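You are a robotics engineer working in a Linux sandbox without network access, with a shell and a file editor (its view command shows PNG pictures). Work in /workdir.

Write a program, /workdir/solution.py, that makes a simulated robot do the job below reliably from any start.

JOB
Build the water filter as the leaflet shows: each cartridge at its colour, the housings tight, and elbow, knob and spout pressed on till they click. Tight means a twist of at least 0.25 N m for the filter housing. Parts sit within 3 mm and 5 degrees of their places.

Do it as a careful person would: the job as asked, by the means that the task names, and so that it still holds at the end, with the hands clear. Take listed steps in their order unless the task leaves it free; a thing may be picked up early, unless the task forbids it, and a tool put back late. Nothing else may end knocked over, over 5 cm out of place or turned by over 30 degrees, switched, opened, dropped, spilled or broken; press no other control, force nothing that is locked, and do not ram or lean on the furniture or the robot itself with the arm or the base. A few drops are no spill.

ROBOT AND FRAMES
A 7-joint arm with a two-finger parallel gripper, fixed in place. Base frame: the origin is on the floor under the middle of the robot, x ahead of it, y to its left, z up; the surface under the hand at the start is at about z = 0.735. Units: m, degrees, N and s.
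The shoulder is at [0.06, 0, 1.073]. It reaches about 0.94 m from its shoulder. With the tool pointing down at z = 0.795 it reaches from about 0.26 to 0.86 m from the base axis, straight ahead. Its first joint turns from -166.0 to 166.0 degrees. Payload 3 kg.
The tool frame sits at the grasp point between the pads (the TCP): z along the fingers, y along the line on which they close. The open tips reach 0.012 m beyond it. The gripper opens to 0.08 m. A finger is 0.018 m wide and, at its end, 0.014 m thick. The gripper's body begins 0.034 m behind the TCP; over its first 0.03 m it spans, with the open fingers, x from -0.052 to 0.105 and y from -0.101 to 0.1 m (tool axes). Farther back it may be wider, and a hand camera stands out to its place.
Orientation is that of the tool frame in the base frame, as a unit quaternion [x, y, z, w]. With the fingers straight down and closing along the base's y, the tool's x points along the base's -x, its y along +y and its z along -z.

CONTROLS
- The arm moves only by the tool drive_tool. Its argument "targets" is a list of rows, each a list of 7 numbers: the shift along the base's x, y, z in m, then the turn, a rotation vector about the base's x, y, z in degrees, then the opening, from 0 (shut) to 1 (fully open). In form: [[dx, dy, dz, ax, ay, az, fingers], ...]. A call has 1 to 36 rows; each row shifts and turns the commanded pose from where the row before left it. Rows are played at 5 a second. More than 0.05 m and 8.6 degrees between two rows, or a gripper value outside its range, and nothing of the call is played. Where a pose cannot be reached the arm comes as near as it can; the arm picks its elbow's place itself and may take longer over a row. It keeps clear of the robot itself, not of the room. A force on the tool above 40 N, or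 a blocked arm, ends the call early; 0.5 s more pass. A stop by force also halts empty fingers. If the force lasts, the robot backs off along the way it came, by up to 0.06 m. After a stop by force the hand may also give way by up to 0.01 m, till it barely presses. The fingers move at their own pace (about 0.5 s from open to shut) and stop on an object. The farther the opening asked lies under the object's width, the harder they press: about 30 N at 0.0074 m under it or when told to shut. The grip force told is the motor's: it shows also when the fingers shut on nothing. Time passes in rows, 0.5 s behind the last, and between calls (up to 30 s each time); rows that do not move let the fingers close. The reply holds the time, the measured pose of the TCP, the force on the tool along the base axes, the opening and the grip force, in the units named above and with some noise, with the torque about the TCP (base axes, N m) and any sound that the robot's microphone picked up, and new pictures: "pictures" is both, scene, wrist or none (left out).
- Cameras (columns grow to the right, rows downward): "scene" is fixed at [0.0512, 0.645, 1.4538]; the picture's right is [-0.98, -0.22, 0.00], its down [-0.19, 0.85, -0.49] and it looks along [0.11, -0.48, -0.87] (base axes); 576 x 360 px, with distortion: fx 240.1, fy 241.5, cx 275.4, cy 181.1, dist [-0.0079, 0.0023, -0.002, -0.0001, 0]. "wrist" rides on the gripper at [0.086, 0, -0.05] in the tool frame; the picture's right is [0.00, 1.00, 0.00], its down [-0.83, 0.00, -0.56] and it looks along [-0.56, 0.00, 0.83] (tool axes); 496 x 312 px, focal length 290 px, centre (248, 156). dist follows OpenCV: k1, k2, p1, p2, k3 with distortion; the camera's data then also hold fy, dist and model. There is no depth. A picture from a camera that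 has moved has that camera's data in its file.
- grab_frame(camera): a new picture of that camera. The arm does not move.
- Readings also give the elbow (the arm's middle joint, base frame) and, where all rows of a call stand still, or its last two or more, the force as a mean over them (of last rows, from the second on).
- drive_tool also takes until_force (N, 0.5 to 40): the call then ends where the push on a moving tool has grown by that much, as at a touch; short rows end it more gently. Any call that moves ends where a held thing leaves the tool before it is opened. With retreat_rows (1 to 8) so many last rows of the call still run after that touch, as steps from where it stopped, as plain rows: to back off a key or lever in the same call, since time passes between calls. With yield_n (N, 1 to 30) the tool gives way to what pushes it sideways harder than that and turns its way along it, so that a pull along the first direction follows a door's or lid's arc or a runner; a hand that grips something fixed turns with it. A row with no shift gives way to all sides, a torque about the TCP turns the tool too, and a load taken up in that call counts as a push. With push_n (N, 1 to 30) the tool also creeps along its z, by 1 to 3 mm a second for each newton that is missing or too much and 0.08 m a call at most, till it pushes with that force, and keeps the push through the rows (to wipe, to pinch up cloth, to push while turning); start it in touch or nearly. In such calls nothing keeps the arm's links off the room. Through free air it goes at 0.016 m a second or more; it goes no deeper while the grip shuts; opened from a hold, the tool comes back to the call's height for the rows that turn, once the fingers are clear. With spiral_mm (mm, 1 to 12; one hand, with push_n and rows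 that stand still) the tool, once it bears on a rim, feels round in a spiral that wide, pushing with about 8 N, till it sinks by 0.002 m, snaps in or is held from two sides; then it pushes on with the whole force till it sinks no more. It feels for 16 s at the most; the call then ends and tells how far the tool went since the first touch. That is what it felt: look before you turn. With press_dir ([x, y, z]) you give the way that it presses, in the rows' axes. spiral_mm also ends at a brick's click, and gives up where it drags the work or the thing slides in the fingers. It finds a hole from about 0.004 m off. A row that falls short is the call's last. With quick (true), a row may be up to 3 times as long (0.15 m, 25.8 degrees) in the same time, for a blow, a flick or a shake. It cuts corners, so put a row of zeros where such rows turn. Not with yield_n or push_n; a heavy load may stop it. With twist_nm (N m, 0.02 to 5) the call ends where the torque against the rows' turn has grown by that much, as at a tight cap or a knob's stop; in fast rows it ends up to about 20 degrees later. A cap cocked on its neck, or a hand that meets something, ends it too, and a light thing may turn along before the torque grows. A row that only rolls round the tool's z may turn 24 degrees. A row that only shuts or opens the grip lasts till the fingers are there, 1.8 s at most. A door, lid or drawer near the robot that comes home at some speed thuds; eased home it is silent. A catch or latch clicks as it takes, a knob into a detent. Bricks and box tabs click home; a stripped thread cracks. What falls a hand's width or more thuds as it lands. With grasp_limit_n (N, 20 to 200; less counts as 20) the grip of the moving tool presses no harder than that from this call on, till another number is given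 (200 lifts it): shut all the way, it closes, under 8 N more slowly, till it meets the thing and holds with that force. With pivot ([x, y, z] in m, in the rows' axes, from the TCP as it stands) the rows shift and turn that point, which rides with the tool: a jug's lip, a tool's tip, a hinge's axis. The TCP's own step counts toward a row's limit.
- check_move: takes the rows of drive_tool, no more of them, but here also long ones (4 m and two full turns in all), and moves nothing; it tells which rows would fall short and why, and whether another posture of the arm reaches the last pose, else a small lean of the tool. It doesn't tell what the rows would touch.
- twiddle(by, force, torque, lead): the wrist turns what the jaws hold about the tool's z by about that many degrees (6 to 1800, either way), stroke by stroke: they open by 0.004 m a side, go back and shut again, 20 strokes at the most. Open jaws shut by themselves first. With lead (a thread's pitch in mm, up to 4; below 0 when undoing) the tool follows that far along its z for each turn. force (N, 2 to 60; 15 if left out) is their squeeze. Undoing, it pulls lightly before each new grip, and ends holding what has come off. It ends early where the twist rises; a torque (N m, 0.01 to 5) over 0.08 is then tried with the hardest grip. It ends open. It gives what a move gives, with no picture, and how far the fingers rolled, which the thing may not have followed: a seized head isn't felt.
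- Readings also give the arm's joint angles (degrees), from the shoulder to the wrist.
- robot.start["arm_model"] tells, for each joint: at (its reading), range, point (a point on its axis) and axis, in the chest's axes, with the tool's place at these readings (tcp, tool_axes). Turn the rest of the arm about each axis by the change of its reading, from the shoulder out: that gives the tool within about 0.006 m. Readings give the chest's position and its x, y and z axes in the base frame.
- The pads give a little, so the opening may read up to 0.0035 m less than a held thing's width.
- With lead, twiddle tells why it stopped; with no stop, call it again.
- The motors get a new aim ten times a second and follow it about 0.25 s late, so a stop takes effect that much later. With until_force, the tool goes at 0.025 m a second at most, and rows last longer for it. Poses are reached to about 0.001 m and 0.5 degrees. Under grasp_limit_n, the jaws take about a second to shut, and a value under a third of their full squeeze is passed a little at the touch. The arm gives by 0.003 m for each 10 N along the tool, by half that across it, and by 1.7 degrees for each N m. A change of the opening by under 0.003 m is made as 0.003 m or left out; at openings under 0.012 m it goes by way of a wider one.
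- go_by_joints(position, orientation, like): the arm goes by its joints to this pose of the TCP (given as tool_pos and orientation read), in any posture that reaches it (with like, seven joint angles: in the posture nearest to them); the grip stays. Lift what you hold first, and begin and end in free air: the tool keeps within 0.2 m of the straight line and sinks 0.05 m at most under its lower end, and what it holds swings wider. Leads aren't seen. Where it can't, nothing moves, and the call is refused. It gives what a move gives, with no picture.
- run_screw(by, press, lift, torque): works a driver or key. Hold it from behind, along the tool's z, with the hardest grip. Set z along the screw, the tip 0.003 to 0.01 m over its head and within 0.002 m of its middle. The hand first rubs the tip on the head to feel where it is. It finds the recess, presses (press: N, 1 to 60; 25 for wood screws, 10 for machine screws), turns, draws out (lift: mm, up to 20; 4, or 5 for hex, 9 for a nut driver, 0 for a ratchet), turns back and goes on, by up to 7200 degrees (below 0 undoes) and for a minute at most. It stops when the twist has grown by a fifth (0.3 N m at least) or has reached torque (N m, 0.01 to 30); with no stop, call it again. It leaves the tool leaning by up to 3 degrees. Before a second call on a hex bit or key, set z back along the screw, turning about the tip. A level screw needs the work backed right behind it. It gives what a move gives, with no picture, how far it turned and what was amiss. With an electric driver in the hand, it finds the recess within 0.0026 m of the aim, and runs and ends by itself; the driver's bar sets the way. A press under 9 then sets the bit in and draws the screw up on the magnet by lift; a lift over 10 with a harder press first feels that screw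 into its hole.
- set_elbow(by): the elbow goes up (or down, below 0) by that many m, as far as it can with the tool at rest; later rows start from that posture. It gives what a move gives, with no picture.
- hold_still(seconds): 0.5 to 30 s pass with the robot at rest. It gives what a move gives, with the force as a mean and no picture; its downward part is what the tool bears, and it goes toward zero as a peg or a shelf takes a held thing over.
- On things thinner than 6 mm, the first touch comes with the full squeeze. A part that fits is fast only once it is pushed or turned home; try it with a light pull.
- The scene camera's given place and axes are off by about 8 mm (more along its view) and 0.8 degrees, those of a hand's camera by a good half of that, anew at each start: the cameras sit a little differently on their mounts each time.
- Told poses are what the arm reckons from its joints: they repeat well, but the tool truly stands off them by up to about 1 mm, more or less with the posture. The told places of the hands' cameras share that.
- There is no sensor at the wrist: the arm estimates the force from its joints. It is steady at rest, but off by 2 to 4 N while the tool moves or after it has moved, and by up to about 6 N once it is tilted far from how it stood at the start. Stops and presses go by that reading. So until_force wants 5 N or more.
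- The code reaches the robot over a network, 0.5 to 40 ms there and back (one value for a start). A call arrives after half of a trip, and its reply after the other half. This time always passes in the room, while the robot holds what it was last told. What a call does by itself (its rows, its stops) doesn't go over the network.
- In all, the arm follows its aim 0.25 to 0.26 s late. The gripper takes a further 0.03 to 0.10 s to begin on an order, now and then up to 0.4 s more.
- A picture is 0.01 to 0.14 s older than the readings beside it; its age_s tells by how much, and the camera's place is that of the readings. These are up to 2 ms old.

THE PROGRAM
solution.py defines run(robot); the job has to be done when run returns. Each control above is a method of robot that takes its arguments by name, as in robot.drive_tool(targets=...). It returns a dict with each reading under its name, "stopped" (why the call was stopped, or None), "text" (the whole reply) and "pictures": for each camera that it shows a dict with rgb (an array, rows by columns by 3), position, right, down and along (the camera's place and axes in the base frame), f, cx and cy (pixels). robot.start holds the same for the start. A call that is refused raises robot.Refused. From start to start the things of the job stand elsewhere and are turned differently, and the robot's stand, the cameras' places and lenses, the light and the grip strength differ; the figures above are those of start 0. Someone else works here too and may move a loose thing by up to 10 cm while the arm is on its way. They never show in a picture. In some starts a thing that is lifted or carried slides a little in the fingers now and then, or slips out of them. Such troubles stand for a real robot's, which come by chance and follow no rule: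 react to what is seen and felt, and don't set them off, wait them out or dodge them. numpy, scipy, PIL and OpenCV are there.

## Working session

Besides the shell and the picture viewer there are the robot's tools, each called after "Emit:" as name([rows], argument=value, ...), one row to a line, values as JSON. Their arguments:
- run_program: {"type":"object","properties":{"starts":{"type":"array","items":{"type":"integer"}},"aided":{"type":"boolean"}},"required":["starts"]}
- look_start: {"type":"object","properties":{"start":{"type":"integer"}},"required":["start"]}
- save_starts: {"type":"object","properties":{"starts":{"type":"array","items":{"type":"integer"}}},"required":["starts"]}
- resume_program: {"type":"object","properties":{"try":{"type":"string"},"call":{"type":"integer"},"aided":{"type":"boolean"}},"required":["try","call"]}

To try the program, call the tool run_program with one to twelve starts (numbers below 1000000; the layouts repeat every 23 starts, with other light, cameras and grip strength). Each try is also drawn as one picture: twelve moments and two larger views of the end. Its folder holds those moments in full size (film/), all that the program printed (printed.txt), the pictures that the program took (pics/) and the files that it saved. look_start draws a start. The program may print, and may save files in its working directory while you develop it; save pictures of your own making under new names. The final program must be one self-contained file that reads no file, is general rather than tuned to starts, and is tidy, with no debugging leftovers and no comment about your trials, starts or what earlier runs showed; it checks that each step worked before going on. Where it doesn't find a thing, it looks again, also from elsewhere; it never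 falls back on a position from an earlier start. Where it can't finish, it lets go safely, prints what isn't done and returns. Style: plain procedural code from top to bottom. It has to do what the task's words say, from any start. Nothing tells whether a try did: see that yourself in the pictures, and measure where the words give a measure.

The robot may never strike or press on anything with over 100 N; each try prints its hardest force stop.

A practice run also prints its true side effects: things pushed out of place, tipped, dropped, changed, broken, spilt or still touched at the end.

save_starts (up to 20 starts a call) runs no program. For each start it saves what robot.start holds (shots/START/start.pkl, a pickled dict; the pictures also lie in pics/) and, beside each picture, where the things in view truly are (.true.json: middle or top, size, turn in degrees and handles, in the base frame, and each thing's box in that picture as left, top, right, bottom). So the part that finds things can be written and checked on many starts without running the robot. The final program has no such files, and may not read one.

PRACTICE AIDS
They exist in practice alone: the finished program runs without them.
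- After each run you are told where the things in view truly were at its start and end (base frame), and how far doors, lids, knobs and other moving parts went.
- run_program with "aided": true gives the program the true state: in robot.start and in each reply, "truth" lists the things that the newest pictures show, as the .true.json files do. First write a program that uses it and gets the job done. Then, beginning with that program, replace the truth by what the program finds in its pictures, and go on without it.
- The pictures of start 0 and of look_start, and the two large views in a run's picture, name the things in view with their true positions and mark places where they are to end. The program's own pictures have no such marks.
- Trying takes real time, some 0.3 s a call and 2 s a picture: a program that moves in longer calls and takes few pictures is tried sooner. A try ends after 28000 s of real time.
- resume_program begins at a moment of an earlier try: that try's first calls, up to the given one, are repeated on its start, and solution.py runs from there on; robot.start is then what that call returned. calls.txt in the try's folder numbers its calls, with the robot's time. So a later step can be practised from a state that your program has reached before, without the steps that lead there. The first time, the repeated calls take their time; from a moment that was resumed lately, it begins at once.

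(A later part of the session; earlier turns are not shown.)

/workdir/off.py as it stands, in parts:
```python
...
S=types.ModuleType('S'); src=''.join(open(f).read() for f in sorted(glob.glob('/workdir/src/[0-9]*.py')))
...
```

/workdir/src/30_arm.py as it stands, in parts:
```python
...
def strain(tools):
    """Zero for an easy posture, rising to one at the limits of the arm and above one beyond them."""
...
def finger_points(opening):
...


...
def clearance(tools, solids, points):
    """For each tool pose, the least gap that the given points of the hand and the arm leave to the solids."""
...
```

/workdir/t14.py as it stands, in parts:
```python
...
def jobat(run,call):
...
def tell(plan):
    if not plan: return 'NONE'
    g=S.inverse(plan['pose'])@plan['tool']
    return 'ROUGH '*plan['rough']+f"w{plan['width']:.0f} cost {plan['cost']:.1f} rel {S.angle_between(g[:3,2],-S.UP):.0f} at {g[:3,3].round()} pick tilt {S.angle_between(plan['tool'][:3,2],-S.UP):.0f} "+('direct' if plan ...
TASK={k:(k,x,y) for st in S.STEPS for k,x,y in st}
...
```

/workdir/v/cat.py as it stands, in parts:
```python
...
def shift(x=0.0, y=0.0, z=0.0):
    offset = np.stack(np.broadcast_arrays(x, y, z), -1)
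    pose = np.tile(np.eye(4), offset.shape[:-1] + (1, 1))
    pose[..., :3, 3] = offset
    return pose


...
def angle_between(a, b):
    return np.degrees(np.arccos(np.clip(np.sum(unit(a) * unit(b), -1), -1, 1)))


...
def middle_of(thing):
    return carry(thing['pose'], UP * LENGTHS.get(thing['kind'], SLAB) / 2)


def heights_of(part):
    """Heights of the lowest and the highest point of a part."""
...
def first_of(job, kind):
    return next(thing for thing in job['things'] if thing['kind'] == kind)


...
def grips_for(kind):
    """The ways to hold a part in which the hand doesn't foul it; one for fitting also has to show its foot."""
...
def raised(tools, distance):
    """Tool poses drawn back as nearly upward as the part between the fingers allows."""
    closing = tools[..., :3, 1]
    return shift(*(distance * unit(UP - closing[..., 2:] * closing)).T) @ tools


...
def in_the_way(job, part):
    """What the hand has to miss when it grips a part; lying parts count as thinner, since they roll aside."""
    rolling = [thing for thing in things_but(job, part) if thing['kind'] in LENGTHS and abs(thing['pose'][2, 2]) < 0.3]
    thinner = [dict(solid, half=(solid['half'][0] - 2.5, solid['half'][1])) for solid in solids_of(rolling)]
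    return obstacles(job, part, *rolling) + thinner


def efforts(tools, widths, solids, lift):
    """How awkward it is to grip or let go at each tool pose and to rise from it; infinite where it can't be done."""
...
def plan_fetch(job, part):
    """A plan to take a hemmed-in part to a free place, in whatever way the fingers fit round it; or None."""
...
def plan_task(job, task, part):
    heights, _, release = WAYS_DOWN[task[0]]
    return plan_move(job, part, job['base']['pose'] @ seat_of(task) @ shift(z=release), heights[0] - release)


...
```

```bash
cd /workdir; cat src/70_planning.py
```

```text
# ---------------------------------------------------------------------------- planning

KEYED = ('elbow', 'spout')
WALL = 7.5
HAND_ROOM = 120.0


def holds(places, yaws, tilts, width, backs=(0,), cost=0.0, steepest=-1, frame=np.eye(4)):
    """Ways to hold a part; those that lean no more than steepest will do for fitting it."""
    return [{'pose': shift(*place) @ frame @ turn(z=yaw) @ turn(y=tilt) @ DOWN @ shift(z=-back), 'width': width,
             'cost': cost + back / 10, 'final': abs(tilt) <= steepest}
            for place in places for yaw in yaws for tilt in tilts for back in backs]


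def ways_to_hold(kind):
    near, far = range(-25, 26, 5), [tilt for tilt in range(-140, 141, 10) if abs(tilt) > 25]
    if kind == 'seal':
        return (holds([(0, 24.5, 3)], (0, 180), range(-40, 41, 5), WALL, (6, 8, 10), steepest=40) +
                holds([(0, 0, 3)], [0], range(-80, 81, 5), 55, (2, 5, 8, 10), steepest=40))
    if kind in CARTRIDGES:
        steep = [tilt for tilt in range(-145, 146, 5) if abs(tilt) > 35]
        return (holds([(0, 0, 79)], [0], [*near, *far], 33.4, (0, 4), steepest=40) +
                holds([(0, 0, 64), (0, 0, 49), (0, 0, 18)], [0], far, 33.4, (0, 4), cost=0.2) +
                holds([(0, 0, 88)], [0], steep, 33.4, (4, 8), cost=3) +
                holds([(0, 0, 49)], [0], (-100, -90, -80, 80, 90, 100), 33.4, (7, 9), cost=4))
    if kind == 'housing':
        return (holds([(0, 0, 103)], [0], near, 52, steepest=25) +
                holds([(0, 0, 92), (0, 0, 33)], [0], far, 52, (0, 5), cost=0.6) +
                holds([(0, 0, 11)], [0], [tilt for tilt in far if abs(tilt) > 90], 57, (0, 5), cost=1) +
                holds([(0, 0, 75), (0, 0, 58)], [0], far, 52, (0, 5)))
    if kind == 'knob':
        return (holds([(0, 0, 14.5), (0, 0, 16.5)], [0], range(-40, 41, 5), 26.4, steepest=30) +
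                holds([(0, 0, 4), (0, 0, 10), (0, 0, 16)], [0], (-150, *far, 150), 26.4, (0, 5), cost=1))
    if kind == 'elbow':
        yaws = [side + yaw for side in (0, 180) for yaw in range(-30, 31, 10)]
        tilts = [side * tilt for side in (-1, 1) for tilt in range(30, 127, 6)]
        lengthwise = [hold for skew in (-13, -7, 0, 7, 13)
                      for hold in holds([carry(turn(z=skew), (-5.5, 0, 23.6))], (skew - 90, skew + 90), tilts, 37.5,
                                        [6], cost=0.5 + abs(skew) / 50)]
        return (holds([(0, 0, 24.5)], yaws, range(-55, 56, 5), 26, steepest=55) + lengthwise +
                holds([(0, 0, 22)], (0, 180), (-66, -60, 60, 66), 26, [5], cost=0.5) +
                holds([(0, 0, 5)], range(0, 360, 20), (-140, -130, 130, 140), 26, [4], cost=1) +
                holds([(0, 0, 15.5)], (0, 180), range(0, 360, 15), 31, [5], cost=0.5, frame=turn(x=90)))
    flat = [side * tilt for side in (-1, 1) for tilt in range(50, 131, 10)]
    return (holds([on_bend(70), on_bend(90)], (-90, 90), range(-35, 36, 5), 10, [-3], steepest=35) +
            holds([(0, 0, 55), (0, 0, 80), (0, 0, 105)], (0, 180), flat, 10, (6, 8, 10, 12), cost=3) +
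            holds([(0, 0, 16)], (-20, 0, 20, 160, 180, 200), flat[::2], 25, (2, 5, 9), cost=3) +
            [hold for angle in (30, 70, 110, 150, 180)
             for hold in holds([on_bend(angle)], (0, 180), flat[::2], 10, (8, 10, 12), cost=4, frame=turn(x=angle))])


def grips_for(kind):
    """The ways to hold a part in which the hand doesn't foul it; one for fitting also has to show its foot."""
    grips, shape = [], SHAPES[kind]
    for grip in ways_to_hold(kind):
        pads = np.stack(grid((-9, -4, 0, 4, 9), np.array([-1, 1]) * (grip['width'] / 2 + 2), range(-20, 13, 4)), 1)
        palm, fingers = [gaps(carry(grip['pose'], points), shape).min() for points in (BODY_POINTS, pads)]
        camera = grip['pose'] @ CAMERA_MOUNT
        foot = (shape[0]['half'][0] + 1) * unit(camera[:3, 3] * [1, 1, 0])
        in_picture = angle_between(foot - camera[:3, 3], camera[:3, 2]) < 25.5
        shown = in_picture and not hidden(camera[:3, 3], foot[None], shape, 0)[0]
        blind = not shown and (kind == 'spout' or kind == 'housing' and camera[2, 3] > 140)
        if palm > 4.5 and (fingers > 0.1 or grip['width'] == WALL):
            grips.append(dict(grip, final=grip['final'] and (shown or kind in (*KEYED, 'seal')),
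                              cost=grip['cost'] + 2.5 * blind))
    return {key: np.array([grip[key] for grip in grips]) for key in grips[0]}


def raised(tools, distance):
    """Tool poses drawn back as nearly upward as the part between the fingers allows."""
    closing = tools[..., :3, 1]
    return shift(*(distance * unit(UP - closing[..., 2:] * closing)).T) @ tools


def on_peg(kind, pose):
    """Whether a part is the spout and stands up, as it does only on a peg."""
    return kind == 'spout' and pose[2, 2] > 0.9


def in_the_way(job, part):
    """What the hand has to miss when it grips a part; lying parts count as thinner, since they roll aside."""
    rolling = [thing for thing in things_but(job, part) if thing['kind'] in LENGTHS and abs(thing['pose'][2, 2]) < 0.3]
    thinner = [dict(solid, half=(solid['half'][0] - 2.5, solid['half'][1])) for solid in solids_of(rolling)]
    return obstacles(job, part, *rolling) + thinner


def efforts(tools, widths, solids, lift):
    """How awkward it is to grip or let go at each tool pose and to rise from it; infinite where it can't be done."""
    shape, widths = tools.shape[:-2], np.broadcast_to(widths, tools.shape[:-2]).ravel()
    tools = tools.reshape(-1, 4, 4)
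    tilt, slope = angle_between(tools[:, :3, 2], -UP), np.abs(tools[:, 2, 1])
    load = np.maximum(strain(tools), strain(shift(z=lift) @ tools))
    costs = np.full(len(tools), np.inf)
    for width in np.unique(widths):
        chosen = np.flatnonzero((widths == width) & (load < 0.95) & (tilt < 95) & (slope < 0.5))
        tips = np.vstack([finger_points(width + 7), finger_points(width)])
        if len(chosen):
            fingers = clearance(tools[chosen], solids, tips)
            chosen, fingers = chosen[fingers > 0.7], fingers[fingers > 0.7]
        if len(chosen):
            body = np.min([clearance(raised(tools[chosen], d), solids, BODY_POINTS) for d in (0, 35, 75)], 0)
            costs[chosen] = np.where(body > 3.5, 1.5 * ramp(body, 14, 3) + ramp(fingers, 5, 0), np.inf)
    costs += 2 * load ** 2 + (tilt / 60) ** 2 + 4 * slope + np.abs(posture(tools)['roll']) / 400
    return costs.reshape(shape)


def repeats(part, tools, within=12):
    """A cost for each tool pose that has been tried on a part in vain."""
    flat = tools.reshape(-1, 4, 4)
    return sum(2.5 * (separation(flat, miss) < within).reshape(tools.shape[:-2]) for miss in part['misses'])


def alike_poses(kind, pose):
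    """All the poses in which a part would look the same."""
    if kind in KEYED:
        return pose[None]
    if abs(pose[2, 2]) < 0.998:
        pose = pose @ turn(z=heading(pose[2, :3]))
    poses = pose @ SPINS
    return np.vstack([poses, poses @ shift(z=LENGTHS[kind]) @ turn(x=180)]) if kind in (*CARTRIDGES, 'seal') else poses


def free_spots(job, part):
    """Level, open places on the board or the table before it, the handiest first."""
    board = first_of(job, 'board')
    spots = carry(board['pose'], np.stack(grid(np.arange(-400, 401, 40), np.arange(-290, 100, 30), [0]), 1))
    around = spots[:, None] + 65 * SPINS[::4, :3, 0]
    heights = ground_height(job, around.reshape(-1, 3)).reshape(len(spots), -1)
    spots[:, 2], around[..., 2] = heights[:, 0], heights
    masks = [view['free'] for view in job['survey']]
    wood = belief(job, job['survey'], masks, 'pine', around).min(1)
    room = gaps(spots, solids_of(things_but(job, part, board)))
    usable = (np.ptp(heights, axis=1) < 1) & (room > 70) & ((heights[:, 0] > TABLE) | (wood > 0.35))
    ways = [np.linalg.norm(spots - place, axis=1) for place in (middle_of(part), middle_of(job['base']))]
    costs = np.abs(np.hypot(*(spots - SHOULDER)[:, :2].T) - 520) - 2 * np.minimum(room, 170) + 0.25 * sum(ways)
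    chosen = []
    for spot in spots[usable][np.argsort(costs[usable])]:
        if all(np.linalg.norm(spot - other) > 130 for other in chosen):
            chosen.append(spot)
    return chosen[:3]


def stops_for(job, part):
    """Lots of poses in which a part can be put down, the best lot first; alike poses share a row."""
    kind, beside = part['kind'], solids_of(things_but(job, part, first_of(job, 'board')))
    pegs = first_of(job, 'stand')['pose'] @ shift(z=13), job['base']['pose'] @ shift(157, 24, SLAB + 3)
    lots = [(peg @ SPINS)[gaps(carry(peg @ SPINS, NOZZLE), beside) > 35, None] for peg in pegs if kind == 'spout']
    for spot in free_spots(job, part):
        ways = [shift(*spot) @ way for way in resting_ways(kind)]
        if kind == 'spout':
            lying = np.vstack(ways)[::3]
            lots += [lying[gaps(carry(lying, points_on(kind)), beside).min(1) > 15, None]]
        elif kind == 'elbow':
            lots += [ways[0][::2, None], np.vstack(ways[1:3])[::3, None], ways[3][::3, None]]
        else:
            lots += [(ways[0] @ SPINS)[None]]
            if kind != 'seal':
                lots += [ways[1][::2, None] @ turn(z=[0, 180])]
    return [lot for lot in lots if len(lot)]


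def with_leans(kind, stops):
    """Adds to each row of stops the leaning poses from which a squat part, once let go, falls into that stop."""
    if kind not in ('knob', 'elbow'):
        return stops
    angle, middle = 30 if kind == 'knob' and stops[0, 0, 2, 2] > 0.9 else 16, shift(z=LENGTHS[kind] / 2)
    axes = np.eye(3)[[k for k in range(kind == 'knob', 2) if abs(stops[0, 0, 2, k]) < 0.5]]
    leans = middle @ turn(*angle * np.vstack([axes, -axes]).T) @ inverse(middle)
    ground = carry(stops[0, 0], points_on(kind))[:, 2].min()
    return np.hstack([stops, *[shift(z=ground) @ on_ground(kind, stops @ lean) for lean in leans]])


def plan_move(job, part, seat, lift):
    """The best way to bring a part to its seat, or else to a stop from which it can be taken further; or None.

    A free seal would be squashed by a grip across it, so it is first taken by its wall and hung round its post.
    """
    kind, solids = part['kind'], in_the_way(job, part)
    grips, poses, seats = grips_for(kind), alike_poses(kind, part['pose']), alike_poses(kind, seat)[:len(SPINS)]
    tools, widths, final = poses[:, None] @ grips['pose'], grips['width'], grips['final']
    picking = efforts(tools, widths, solids, 40) + grips['cost'] + repeats(part, tools)
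    hung = kind == 'seal' and np.linalg.norm((middle_of(part) - seat[:3, 3])[:2]) < 21
    if kind == 'seal':
        final = final & ((widths == WALL) != hung)
        seats = seats if hung else seats @ shift(0, 10, 11)
    if not np.isfinite(picking).any():
        return None
    placing = np.full((len(seats), len(final)), np.inf)
    placing[:, final] = efforts(seats[:, None] @ grips['pose'][final], widths[final], solids, lift)
    ahead, goals, direct, tables = placing.min(0), seats[placing.argmin(0)], final & (widths != WALL), []
    for stops in [] if hung else stops_for(job, part):
        if (picking + ahead).min() < 6 + 5 * len(tables):
            break
        releases = with_leans(kind, stops)
        table = efforts(releases[:, :, None] @ grips['pose'], widths, solids, 40)
        if on_peg(kind, stops[0, 0]):
            table[..., ~final & (grips['pose'][:, 2, 3] > 120)] = np.inf
        tables.append((releases, stops.shape[1], table))
        for releases, settled, table in tables * 3:
            onward = (table[:, :settled] + grips['cost'] + ahead).min((1, 2), keepdims=True)
            through = (table + onward + 2 + (np.arange(table.shape[1]) >= settled)[:, None]).reshape(-1, len(final))
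            better = through.min(0) < ahead
            ahead[better], direct[better] = through.min(0)[better], False
            goals[better] = releases.reshape(-1, 4, 4)[through.argmin(0)[better]]
    spin, index = np.unravel_index(np.argmin(picking + ahead), picking.shape)
    plan = {'cost': picking[spin, index] + ahead[index], 'part': part, 'pose': poses[spin], 'tool': tools[spin, index],
            'width': widths[index], 'goal': goals[index], 'direct': direct[index], 'rough': False}
    return plan if np.isfinite(plan['cost']) else None


def plan_fetch(job, part):
    """A plan to take a hemmed-in part to a free place, in whatever way the fingers fit round it; or None."""
    middle, low = middle_of(part), heights_of(part)[0]
    spots = [spot for spot in free_spots(job, part) if np.linalg.norm(spot - middle) > 70]
    yaws, tilts, backs = grid(np.arange(0, 360, 10), np.arange(-45, 46, 15), (0, 6, 10))
    spans = (carry(part['pose'], points_on(part['kind'])) - middle) @ turn(z=yaws)[:, :3, 1].T
    centred = shift(*middle) @ turn(z=yaws) @ shift(y=(spans.min(0) + spans.max(0)) / 2)
    tools = centred @ turn(y=tilts) @ DOWN @ shift(z=-backs)
    widths, solids = 2 * np.ceil(np.ptp(spans, axis=0) / 2), in_the_way(job, part)
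    costs = efforts(tools, widths, solids, 40) + widths / 10 + backs / 10 + repeats(part, tools)
    palm = gaps(carry(tools, BODY_POINTS), solids_of([part])).min(1)
    fitting = np.flatnonzero(np.isfinite(costs) & (widths < 68) & (palm > 4))
    if not len(fitting) or not spots:
        return None
    moves = np.vstack([shift(*spot) @ SPINS[::4] @ shift(*-middle[:2], -low) for spot in spots[:2]])
    costs = costs[fitting] + efforts(moves[:, None] @ tools[fitting], widths[fitting], solids, 40)
    move, index = np.unravel_index(np.argmin(costs), costs.shape)
    plan = {'cost': costs[move, index], 'part': part, 'pose': part['pose'], 'tool': tools[fitting[index]],
            'width': widths[fitting[index]], 'goal': moves[move] @ part['pose'], 'direct': False, 'rough': True}
    return plan if np.isfinite(plan['cost']) else None


def nozzle_room(poses, seat):
    """How far the nozzle of a spout is from the axis of a seat."""
    return np.linalg.norm((carry(poses, NOZZLE) - seat[:3, 3])[..., :2], axis=-1)


def plan_swivel(job, spout, seat):
    """A plan to turn the spout on its stand till its nozzle leaves the hand room over a seat; or None."""
    grips, peg, angles = grips_for('spout'), shift(*spout['pose'][:3, 3]), np.arange(-120, 121)
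    poses = peg @ turn(z=angles) @ inverse(peg) @ spout['pose']
    tools = poses[::10, None] @ grips['pose']
    costs = efforts(tools, grips['width'], in_the_way(job, spout), 40) + repeats(spout, tools)
    rooms, plans = nozzle_room(poses, seat), []
    for last in 10 * np.flatnonzero(rooms[::10] > HAND_ROOM + 10):
        way = np.linspace(len(angles) // 2, last, len(angles)).astype(int)
        gain = min(rooms[last], 160) / 30 - abs(angles[last]) / 100
        totals = costs[np.unique(way // 10)].max(0) + grips['cost'] - gain
        path = poses[way] @ grips['pose'][np.argmin(totals)]
        plans.append({'cost': totals.min(), 'part': spout, 'pose': spout['pose'], 'tool': path[0], 'path': path,
                      'width': grips['width'][0], 'rough': False})
    return min((plan for plan in plans if np.isfinite(plan['cost'])), key=lambda plan: plan['cost'], default=None)


def plan_push(job, part):
    """Two tool poses between which the shut fingers can push a hemmed-in part towards more room; or None."""
    body = carry(part['pose'], points_on(part['kind']))
    low, top = heights_of(part)
    beside = solids_of(things_but(job, part, first_of(job, 'board')))
    yaws, tilts = grid((0, 90, 180, 270), (-40, -20, 0, 20, 40))
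    starts, ends, costs = [], [], []
    for spin in SPINS[::2]:
        way = spin[:3, 0]
        for level, length in zip(*grid((low - 1, (low + top) / 2, top - 10), (40, 80))):
            rooms = gaps(body + np.linspace(0, length, 6)[:, None, None] * way, beside).min(1)
            touched = body[body[:, 2] > level]
            middle = touched.mean(0)
            reaches = np.linalg.norm(middle + np.outer((0, length), way) - SHOULDER, axis=1)
            if rooms.min() > min(rooms[0], 0) - 1 and reaches[1] < max(reaches[0] - 10, 850):
                tips = middle + way * (((touched - middle) @ way).min() - 20) + UP * (level - middle[2])
                tools = shift(*tips) @ spin @ turn(z=yaws) @ turn(y=tilts) @ DOWN @ shift(z=-12)
                starts += list(tools)
                ends += list(shift(*way * (length + 10)) @ tools)
                costs += [length / 40 - min(rooms[-1], 45) / 8] * len(tools)
    if not costs:
        return None
    starts, ends = np.array(starts), np.array(ends)
    middles = shift(*((ends - starts)[:, :3, 3] / 2).T) @ starts
    effort = efforts(np.array([starts, middles, ends]), 0, obstacles(job, part), 40).max(0)
    costs = costs + effort + repeats(part, starts, 40)
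    best = np.argmin(costs)
    return (starts[best], ends[best]) if np.isfinite(costs[best]) else None
```

```bash
cd /workdir; cat src/30_arm.py; cat > t44.py <<'E'
from t14 import *
def why(run,call):
    job=jobat(run,call); job['base']=S.first_of(job,'base'); part=S.first_of(job,'spout'); part['misses']=[]
    g=S.grips_for('spout'); tools=part['pose']@g['pose']; solids=S.in_the_way(job,part)
    load=np.maximum(S.strain(tools),S.strain(S.shift(z=40)@tools)); tilt=S.angle_between(tools[:,:3,2],-S.UP); slope=np.abs(tools[:,2,1])
    ok=(tilt<95)&(slope<.5); fing=np.array([S.clearance(t[None],solids,np.vstack([S.finger_points(w+7),S.finger_points(w)]))[0] for t,w in zip(tools,g['width'])])
    body=np.min([S.clearance(S.raised(tools,d),solids,S.BODY_POINTS) for d in (0,35,75)],0)
    e=S.efforts(tools,g['width'],solids,40)
    print(run,call,S.middle_of(part).round(),'axis',part['pose'][:3,2],'low',S.heights_of(part),'n',len(tools),'oriented',ok.sum(),'reach',(ok&(load<.95)).sum(),'fingers',(ok&(fing>.7)).sum(),'body',(ok&(body>3.5)).sum(),'all',np.isfinite(e).sum())
    for k in np.flatnonzero(np.isfinite(e))[:12]: print('   ',g['pose'][k][:3,3].round(),g['pose'][k][:3,2],round(e[k],1))
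    t=time.time(); print('  plan',tell(S.plan_task(job,TASK['spout'],part)),'| fetch',tell(S.plan_fetch(job,part)),round(time.time()-t,1))
    return job,part
CASES=[('046_start129',619),('046_start134',841),('046_start134',865),('046_start128',735),('046_start128',778),('046_start128',840),('046_start125',707),('046_start125',809)]
if __name__=='__main__':
    for c in CASES: why(*c)
E
python t44.py
```

```text
# ---------------------------------------------------------------------------- the arm

SHOULDER = np.array([60.0, 0.0, 1073.0])
UPPER_ARM, FOREARM, WRIST_OFFSET, TOOL_LENGTH = 326.6, 392.8, 88.0, 207.0
CAMERA_PITCH = 55.75
CAMERA_MOUNT = shift(86, 0, -50) @ turn(y=CAMERA_PITCH - 90) @ turn(z=90)


def posture(tools):
    """Wrist, elbow, spare reach and the three wrist angles of the arm with its elbow up."""
    along = tools[..., :3, 2]
    flange = tools[..., :3, 3] - TOOL_LENGTH * along
    wrist = flange
    for _ in range(5):
        line = wrist - SHOULDER
        length = np.linalg.norm(line, axis=-1, keepdims=True)
        line = line / length
        above = unit(UP - line[..., 2:] * line)
        dip = np.arccos(np.clip((length ** 2 + FOREARM ** 2 - UPPER_ARM ** 2) / (2 * length * FOREARM), -1, 1))
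        elbow = wrist - FOREARM * (np.cos(dip) * line - np.sin(dip) * above)
        dip = np.maximum(dip, 0.1) + np.radians(12.1)
        forward = np.cos(dip) * line - np.sin(dip) * above
        side = unit(forward - np.sum(forward * along, -1, keepdims=True) * along)
        wrist = flange - WRIST_OFFSET * side
    under = -np.sin(dip) * line - np.cos(dip) * above
    roll = np.degrees(np.arctan2(np.sum(tools[..., :3, 1] * side, -1), -np.sum(tools[..., :3, 0] * side, -1)))
    return {'wrist': wrist, 'elbow': elbow,
            'spare': UPPER_ARM + FOREARM - np.linalg.norm(wrist - SHOULDER, axis=-1),
            'swing': angle_between(along - np.sum(along * forward, -1, keepdims=True) * forward, under),
            'bend': angle_between(forward, along),
            'roll': wrap(roll + 45) - 45}


def strain(tools):
    """Zero for an easy posture, rising to one at the limits of the arm and above one beyond them."""
    arm = posture(tools)
    straight = np.maximum(20 - arm['bend'], 0)
    limits = [(45 - arm['spare']) / 43, (arm['spare'] - 370) / 60, (arm['swing'] - 60 + 4 * straight) / 45,
              (45 - arm['bend'] - 0.8 * straight) / 29, (arm['bend'] - 125) / 25, (np.abs(arm['roll'] + 45) - 100) / 57]
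    return np.maximum(np.max(limits, 0), 0)


def polar(tool):
    """A tool pose as bearing, radius, height, yaw and the two parts of its tilt."""
    offset = tool[:3, 3] - SHOULDER
    bearing = heading(offset)
    local = turn(z=-bearing) @ tool @ DOWN
    tilt = unit(np.cross(UP, local[:3, 2])) * angle_between(UP, local[:3, 2])
    yaw = heading((turn(*-tilt) @ local)[:3, 0])
    roll = posture(tool)['roll']
    return np.array([bearing, np.hypot(*offset[:2]), tool[2, 3], wrap(yaw + roll) - roll, tilt[0], tilt[1]])


def from_polar(values):
    bearing, radius, height, yaw, tilt_x, tilt_y = np.asarray(values).T
    return shift(SHOULDER[0]) @ turn(z=bearing) @ shift(radius, 0, height) @ turn(tilt_x, tilt_y) @ turn(z=yaw) @ DOWN


def drawn_in(values):
    """Tool poses for rows of polar values, drawn towards the robot where the arm is too short."""
    values = np.array(values)
    for _ in range(4):
        values[:, 1] -= np.maximum(4 - posture(from_polar(values))['spare'], 0)
    return from_polar(values)


def box_points(xs, ys, zs):
    """Points on the faces of a box, given the values to sample along each axis."""
    points = np.stack(grid(xs, ys, zs), 1)
    return points[((points == points.min(0)) | (points == points.max(0))).any(1)]


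def finger_points(opening):
    profile = [(0, 12), (7, 12), (14, 12), (0, 3), (15, 3), (0, -8), (17, -8), (21, -20), (27, -33)]
    return np.array([(x, side * (opening / 2 + y), z) for x in (-9, -3, 3, 9) for side in (-1, 1) for y, z in profile])


def body_points():
    across = np.linspace(-102, 102, 17)
    palm = [(x, y, z) for x, z in ((0, -34), (11, -34), (-11, -34), (21, -35), (-21, -35)) for y in across]
    shell = box_points((-1, 0, 1), across[::2], (-50, -68, -86, -105))
    shell[:, 0] *= 23 + 9 * (1 - np.abs(shell[:, 1]) / 102)
    plug = box_points((-52, -38), (-19, -6, 6, 19), (-45, -62, -80, -100))
    camera = [(x, y, z) for x, z in ((45, -56), (58, -60), (72, -62), (86, -57), (99, -50), (104, -58), (110, -66),
                                     (100, -80), (88, -95)) for y in (-16, -5, 5, 16)]
    angle, depth = grid(np.radians(np.arange(0, 360, 30)), (-125, -150, -180, -215, -250))
    flange = np.stack([58 * np.cos(angle), 58 * np.sin(angle), depth], 1)
    return np.vstack([palm, shell, plug, camera, flange])


BODY_POINTS = body_points()


def gaps(points, solids):
    """Distance from each point to the nearest solid, negative inside one."""
    flat = points.reshape(-1, 3).astype(np.float32)
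    nearest = np.full(len(flat), 1000.0, np.float32)
    for solid in solids:
        pose, half = solid['pose'], solid['half']
        local = np.abs((flat - pose[:3, 3].astype(np.float32)) @ pose[:3, :3].astype(np.float32))
        if len(half) == 2:
            out = [np.hypot(local[:, 0], local[:, 1]) - half[0], local[:, 2] - half[1]]
        else:
            out = [local[:, k] - half[k] for k in range(3)]
        distance = np.sqrt(sum(np.maximum(v, 0) ** 2 for v in out)) + np.minimum(np.maximum.reduce(out), 0)
        np.minimum(nearest, distance, out=nearest, casting='unsafe')
    return nearest.reshape(points.shape[:-1])


def clearance(tools, solids, points):
    """For each tool pose, the least gap that the given points of the hand and the arm leave to the solids."""
    arm = posture(tools)
    links = arm['wrist'][:, None] + np.linspace(0, 1, 6)[:, None] * (arm['elbow'] - arm['wrist'])[:, None]
    middle = tools[:, :3, 3].mean(0)
    spread = np.linalg.norm(tools[:, :3, 3] - middle, axis=1).max() + 320
    near = [solid for solid in solids if gaps(middle, [solid]) < spread]
    hand = in_batches(lambda some: gaps(carry(some, points), near).min(1), tools, 200)
    return np.minimum(hand, gaps(links, solids).min(1) - 75)


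046_start129 619 [853. 135. 758.] axis [-0.38 -0.92 -0.06] low (np.float64(746.2046500816446), np.float64(775.0194987188014)) n 670 oriented 305 reach 125 fingers 177 body 171 all 78
    [-8.  0. 61.] [ 0.77  0.   -0.64] 1.4
    [-9.  0. 63.] [ 0.77  0.   -0.64] 1.2
    [-5.  0. 58.] [ 0.87  0.   -0.5 ] 2.1
    [-7.  0. 59.] [ 0.87  0.   -0.5 ] 1.8
    [-9.  0. 60.] [ 0.87  0.   -0.5 ] 1.7
    [-10.   0.  61.] [ 0.87  0.   -0.5 ] 1.6
    [-6.  0. 57.] [ 0.94  0.   -0.34] 2.8
    [-8.  0. 58.] [ 0.94  0.   -0.34] 2.3
    [-9.  0. 58.] [ 0.94  0.   -0.34] 2.3
    [-11.   0.  59.] [ 0.94  0.   -0.34] 2.2
    [-9.  0. 60.] [ 0.87 -0.   -0.5 ] 2.1
    [-10.   0.  61.] [ 0.87 -0.   -0.5 ] 1.8
  plan NONE | fetch NONE 8.8
046_start134 841 [816. 271. 789.] axis [-0.93  0.34  0.17] low (np.float64(746.9916875999184), np.float64(802.2129381838967)) n 670 oriented 43 reach 21 fingers 38 body 34 all 14
    [ 6.  2. 22.] [-0.72 -0.26 -0.64] 4.5
    [  8. -24. 163.] [-0.98  0.16 -0.06] 2.6
    [ 12. -25. 164.] [-0.98  0.16 -0.06] 2.6
    [  8. -22. 162.] [-0.98 -0.16  0.06] 1.9
    [ 12. -21. 162.] [-0.98 -0.16  0.06] 1.9
    [  9. -26. 164.] [-0.94  0.32 -0.12] 3.7
    [ 10. -23. 163.] [-1.  0.  0.] 3.8
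    [  8. -46. 163.] [-0.98 -0.16 -0.06] 0.9
    [ 12. -45. 164.] [-0.98 -0.16 -0.06] 0.9
    [  9. -50. 162.] [-0.94  0.32  0.12] 2.0
    [ 10. -47. 163.] [-1.  0.  0.] 0.8
    [  9. -44. 164.] [-0.94 -0.32 -0.12] 1.4
  plan NONE | fetch NONE 8.9
046_start134 865 [815. 251. 758.] axis [-0.97 -0.23 -0.06] low (np.float64(745.3632197880282), np.float64(775.1467996732338)) n 670 oriented 305 reach 110 fingers 49 body 78 all 8
    [ 12.  -6. 149.] [-0.98  0.09 -0.15] 1.2
    [  8.  -4. 146.] [-0.98 -0.09  0.15] 0.8
    [ 12.  -4. 146.] [-0.98 -0.09  0.15] 0.2
    [ 12. -25. 164.] [-0.98  0.16 -0.06] 1.2
    [ 12. -21. 162.] [-0.98 -0.16  0.06] 0.6
    [ 12. -45. 164.] [-0.98 -0.16 -0.06] 1.7
    [ 12. -70. 128.] [-0.98  0.    0.17] 2.3
    [ 12. -70. 130.] [-1. -0.  0.] 0.8
  plan NONE | fetch NONE 8.7
046_start128 735 [772. 287. 813.] axis [-0.66 -0.71  0.24] low (np.float64(746.9915583910707), np.float64(830.2252269578381)) n 670 oriented 52 reach 2 fingers 52 body 31 all 1
    [ -9. -44. 164.] [ 0.94 -0.32 -0.12] 3.8
  plan NONE | fetch ROUGH w28 cost 3.7 rel 61 at [ 4.  0. 85.] pick tilt 15 stop [508. 170. 781.] lean 76 9.9
046_start128 778 [595. 161. 745.] axis [ 0.91 -0.41 -0.06] low (np.float64(733.949396841798), np.float64(762.7633218182979)) n 670 oriented 305 reach 242 fingers 208 body 265 all 170
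    [-8.  0. 61.] [ 0.77  0.   -0.64] 1.0
    [-9.  0. 63.] [ 0.77  0.   -0.64] 0.7
    [-5.  0. 58.] [ 0.87  0.   -0.5 ] 1.3
    [-7.  0. 59.] [ 0.87  0.   -0.5 ] 0.9
    [-9.  0. 60.] [ 0.87  0.   -0.5 ] 0.6
    [-10.   0.  61.] [ 0.87  0.   -0.5 ] 0.5
    [-6.  0. 57.] [ 0.94  0.   -0.34] 0.9
    [-8.  0. 58.] [ 0.94  0.   -0.34] 0.6
    [-9.  0. 58.] [ 0.94  0.   -0.34] 0.4
    [-11.   0.  59.] [ 0.94  0.   -0.34] 0.4
    [-6.  0. 56.] [ 0.98  0.   -0.17] 0.9
    [-8.  0. 56.] [ 0.98  0.   -0.17] 0.5
  plan NONE | fetch NONE 9.3
046_start128 840 [558. 183. 746.] axis [ 0.95 -0.31 -0.06] low (np.float64(734.2548990055882), np.float64(763.0664797032657)) n 670 oriented 305 reach 231 fingers 216 body 267 all 168
    [-8.  0. 61.] [ 0.77  0.   -0.64] 0.9
    [-9.  0. 63.] [ 0.77  0.   -0.64] 0.7
    [-5.  0. 58.] [ 0.87  0.   -0.5 ] 1.2
    [-7.  0. 59.] [ 0.87  0.   -0.5 ] 0.9
    [-9.  0. 60.] [ 0.87  0.   -0.5 ] 0.5
    [-10.   0.  61.] [ 0.87  0.   -0.5 ] 0.5
    [-6.  0. 57.] [ 0.94  0.   -0.34] 0.9
    [-8.  0. 58.] [ 0.94  0.   -0.34] 0.5
    [-9.  0. 58.] [ 0.94  0.   -0.34] 0.4
    [-11.   0.  59.] [ 0.94  0.   -0.34] 0.4
    [-6.  0. 56.] [ 0.98  0.   -0.17] 0.9
    [-8.  0. 56.] [ 0.98  0.   -0.17] 0.6
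  plan NONE | fetch NONE 10.1
046_start125 707 [687. 373. 798.] axis [-0.89  0.29  0.35] low (np.float64(739.436000727587), np.float64(821.146331359686)) n 670 oriented 61 reach 21 fingers 0 body 1 all 0
  plan NONE | fetch ROUGH w62 cost 8.0 rel 84 at [ 7.  5. 84.] pick tilt 15 stop [652.  12. 765.] lean 70 1.1
046_start125 809 [698. 372. 795.] axis [-0.85  0.34  0.41] low (np.float64(746.5488861965861), np.float64(821.6557618099832)) n 670 oriented 70 reach 38 fingers 0 body 1 all 0
  plan NONE | fetch NONE 1.0
```

```bash
cd /workdir && ls && wc -l src/*.py && cat build.sh && cat t44.py
```

```text
__pycache__
a.txt
b.txt
ba.py
build.sh
crops.py
dbg2.py
dbg3.py
dbg4.py
dbg5.py
dbg_plan.py
e1.py
e2.py
ed.py
exp_common.py
final_v1.py
geo.py
geo1.py
geo2.py
he.npy
lay.py
lib0.py
lint.py
mkset.py
mkset2.py
mont.py
off.py
ortho.py
pics
rj.py
rl.py
runs
seals.py
see.py
seelog.py
shots
showtruth.py
solution.py
src
src_bak1
src_bak10
src_bak11
src_bak2
src_bak3
src_bak4
src_bak5
src_bak6
src_bak7
src_bak8
src_bak9
start0
t1.py
t10.py
t11.py
t12.py
t13.py
t14.py
t15.py
t16.py
t17.py
t18.py
t19.py
t2.py
t20.py
t21.py
t22.py
t23.py
t24.py
t25.py
t26.py
t27.py
t28.py
t29.py
t3.py
t30.py
t31.py
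t32.py
t33.py
t34.py
t35.py
t36.py
t37.py
t38.py
t39.py
t3b.py
t4.py
t40.py
t41.py
t42.py
t43.py
t44.py
t5.py
t6.py
t7.py
t8.py
t9.py
t_cal.py
t_cmd.py
t_find.py
t_grip.py
t_held.py
t_plan.py
t_shape.py
t_stub.py
v
    79 src/10_frames.py
   103 src/20_parts.py
   120 src/30_arm.py
   169 src/40_motion.py
   202 src/50_pictures.py
   313 src/60_finding.py
   212 src/65_looking.py
   285 src/70_planning.py
   204 src/80_handling.py
   260 src/85_fitting.py
   108 src/90_run.py
    94 src/dev.py
    45 src/exp_seal.py
    31 src/exp_survey.py
  2225 total
#!/bin/bash
cd /workdir
case $1 in
 final) cat src/[0-9]*.py | grep -v '# DEBUG' > solution.py;;
 dev) cat src/[0-9]*.py src/dev.py > solution.py;;
 drops) (cat src/[0-9]*.py src/dev.py; echo "DROPS = $2") > solution.py;;
 resume) (cat src/[0-9]*.py src/dev.py; echo "RESUME = ('/workdir/runs/$2', $3); DROPS = ${4:-dict()}") > solution.py;;
 *) cat "$@" src/dev.py > solution.py;;
esac
python3 -m py_compile solution.py
from t14 import *
def why(run,call):
    job=jobat(run,call); job['base']=S.first_of(job,'base'); part=S.first_of(job,'spout'); part['misses']=[]
    g=S.grips_for('spout'); tools=part['pose']@g['pose']; solids=S.in_the_way(job,part)
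    load=np.maximum(S.strain(tools),S.strain(S.shift(z=40)@tools)); tilt=S.angle_between(tools[:,:3,2],-S.UP); slope=np.abs(tools[:,2,1])
    ok=(tilt<95)&(slope<.5); fing=np.array([S.clearance(t[None],solids,np.vstack([S.finger_points(w+7),S.finger_points(w)]))[0] for t,w in zip(tools,g['width'])])
    body=np.min([S.clearance(S.raised(tools,d),solids,S.BODY_POINTS) for d in (0,35,75)],0)
    e=S.efforts(tools,g['width'],solids,40)
    print(run,call,S.middle_of(part).round(),'axis',part['pose'][:3,2],'low',S.heights_of(part),'n',len(tools),'oriented',ok.sum(),'reach',(ok&(load<.95)).sum(),'fingers',(ok&(fing>.7)).sum(),'body',(ok&(body>3.5)).sum(),'all',np.isfinite(e).sum())
    for k in np.flatnonzero(np.isfinite(e))[:12]: print('   ',g['pose'][k][:3,3].round(),g['pose'][k][:3,2],round(e[k],1))
    t=time.time(); print('  plan',tell(S.plan_task(job,TASK['spout'],part)),'| fetch',tell(S.plan_fetch(job,part)),round(time.time()-t,1))
    return job,part
CASES=[('046_start129',619),('046_start134',841),('046_start134',865),('046_start128',735),('046_start128',778),('046_start128',840),('046_start125',707),('046_start125',809)]
if __name__=='__main__':
    for c in CASES: why(*c)
```

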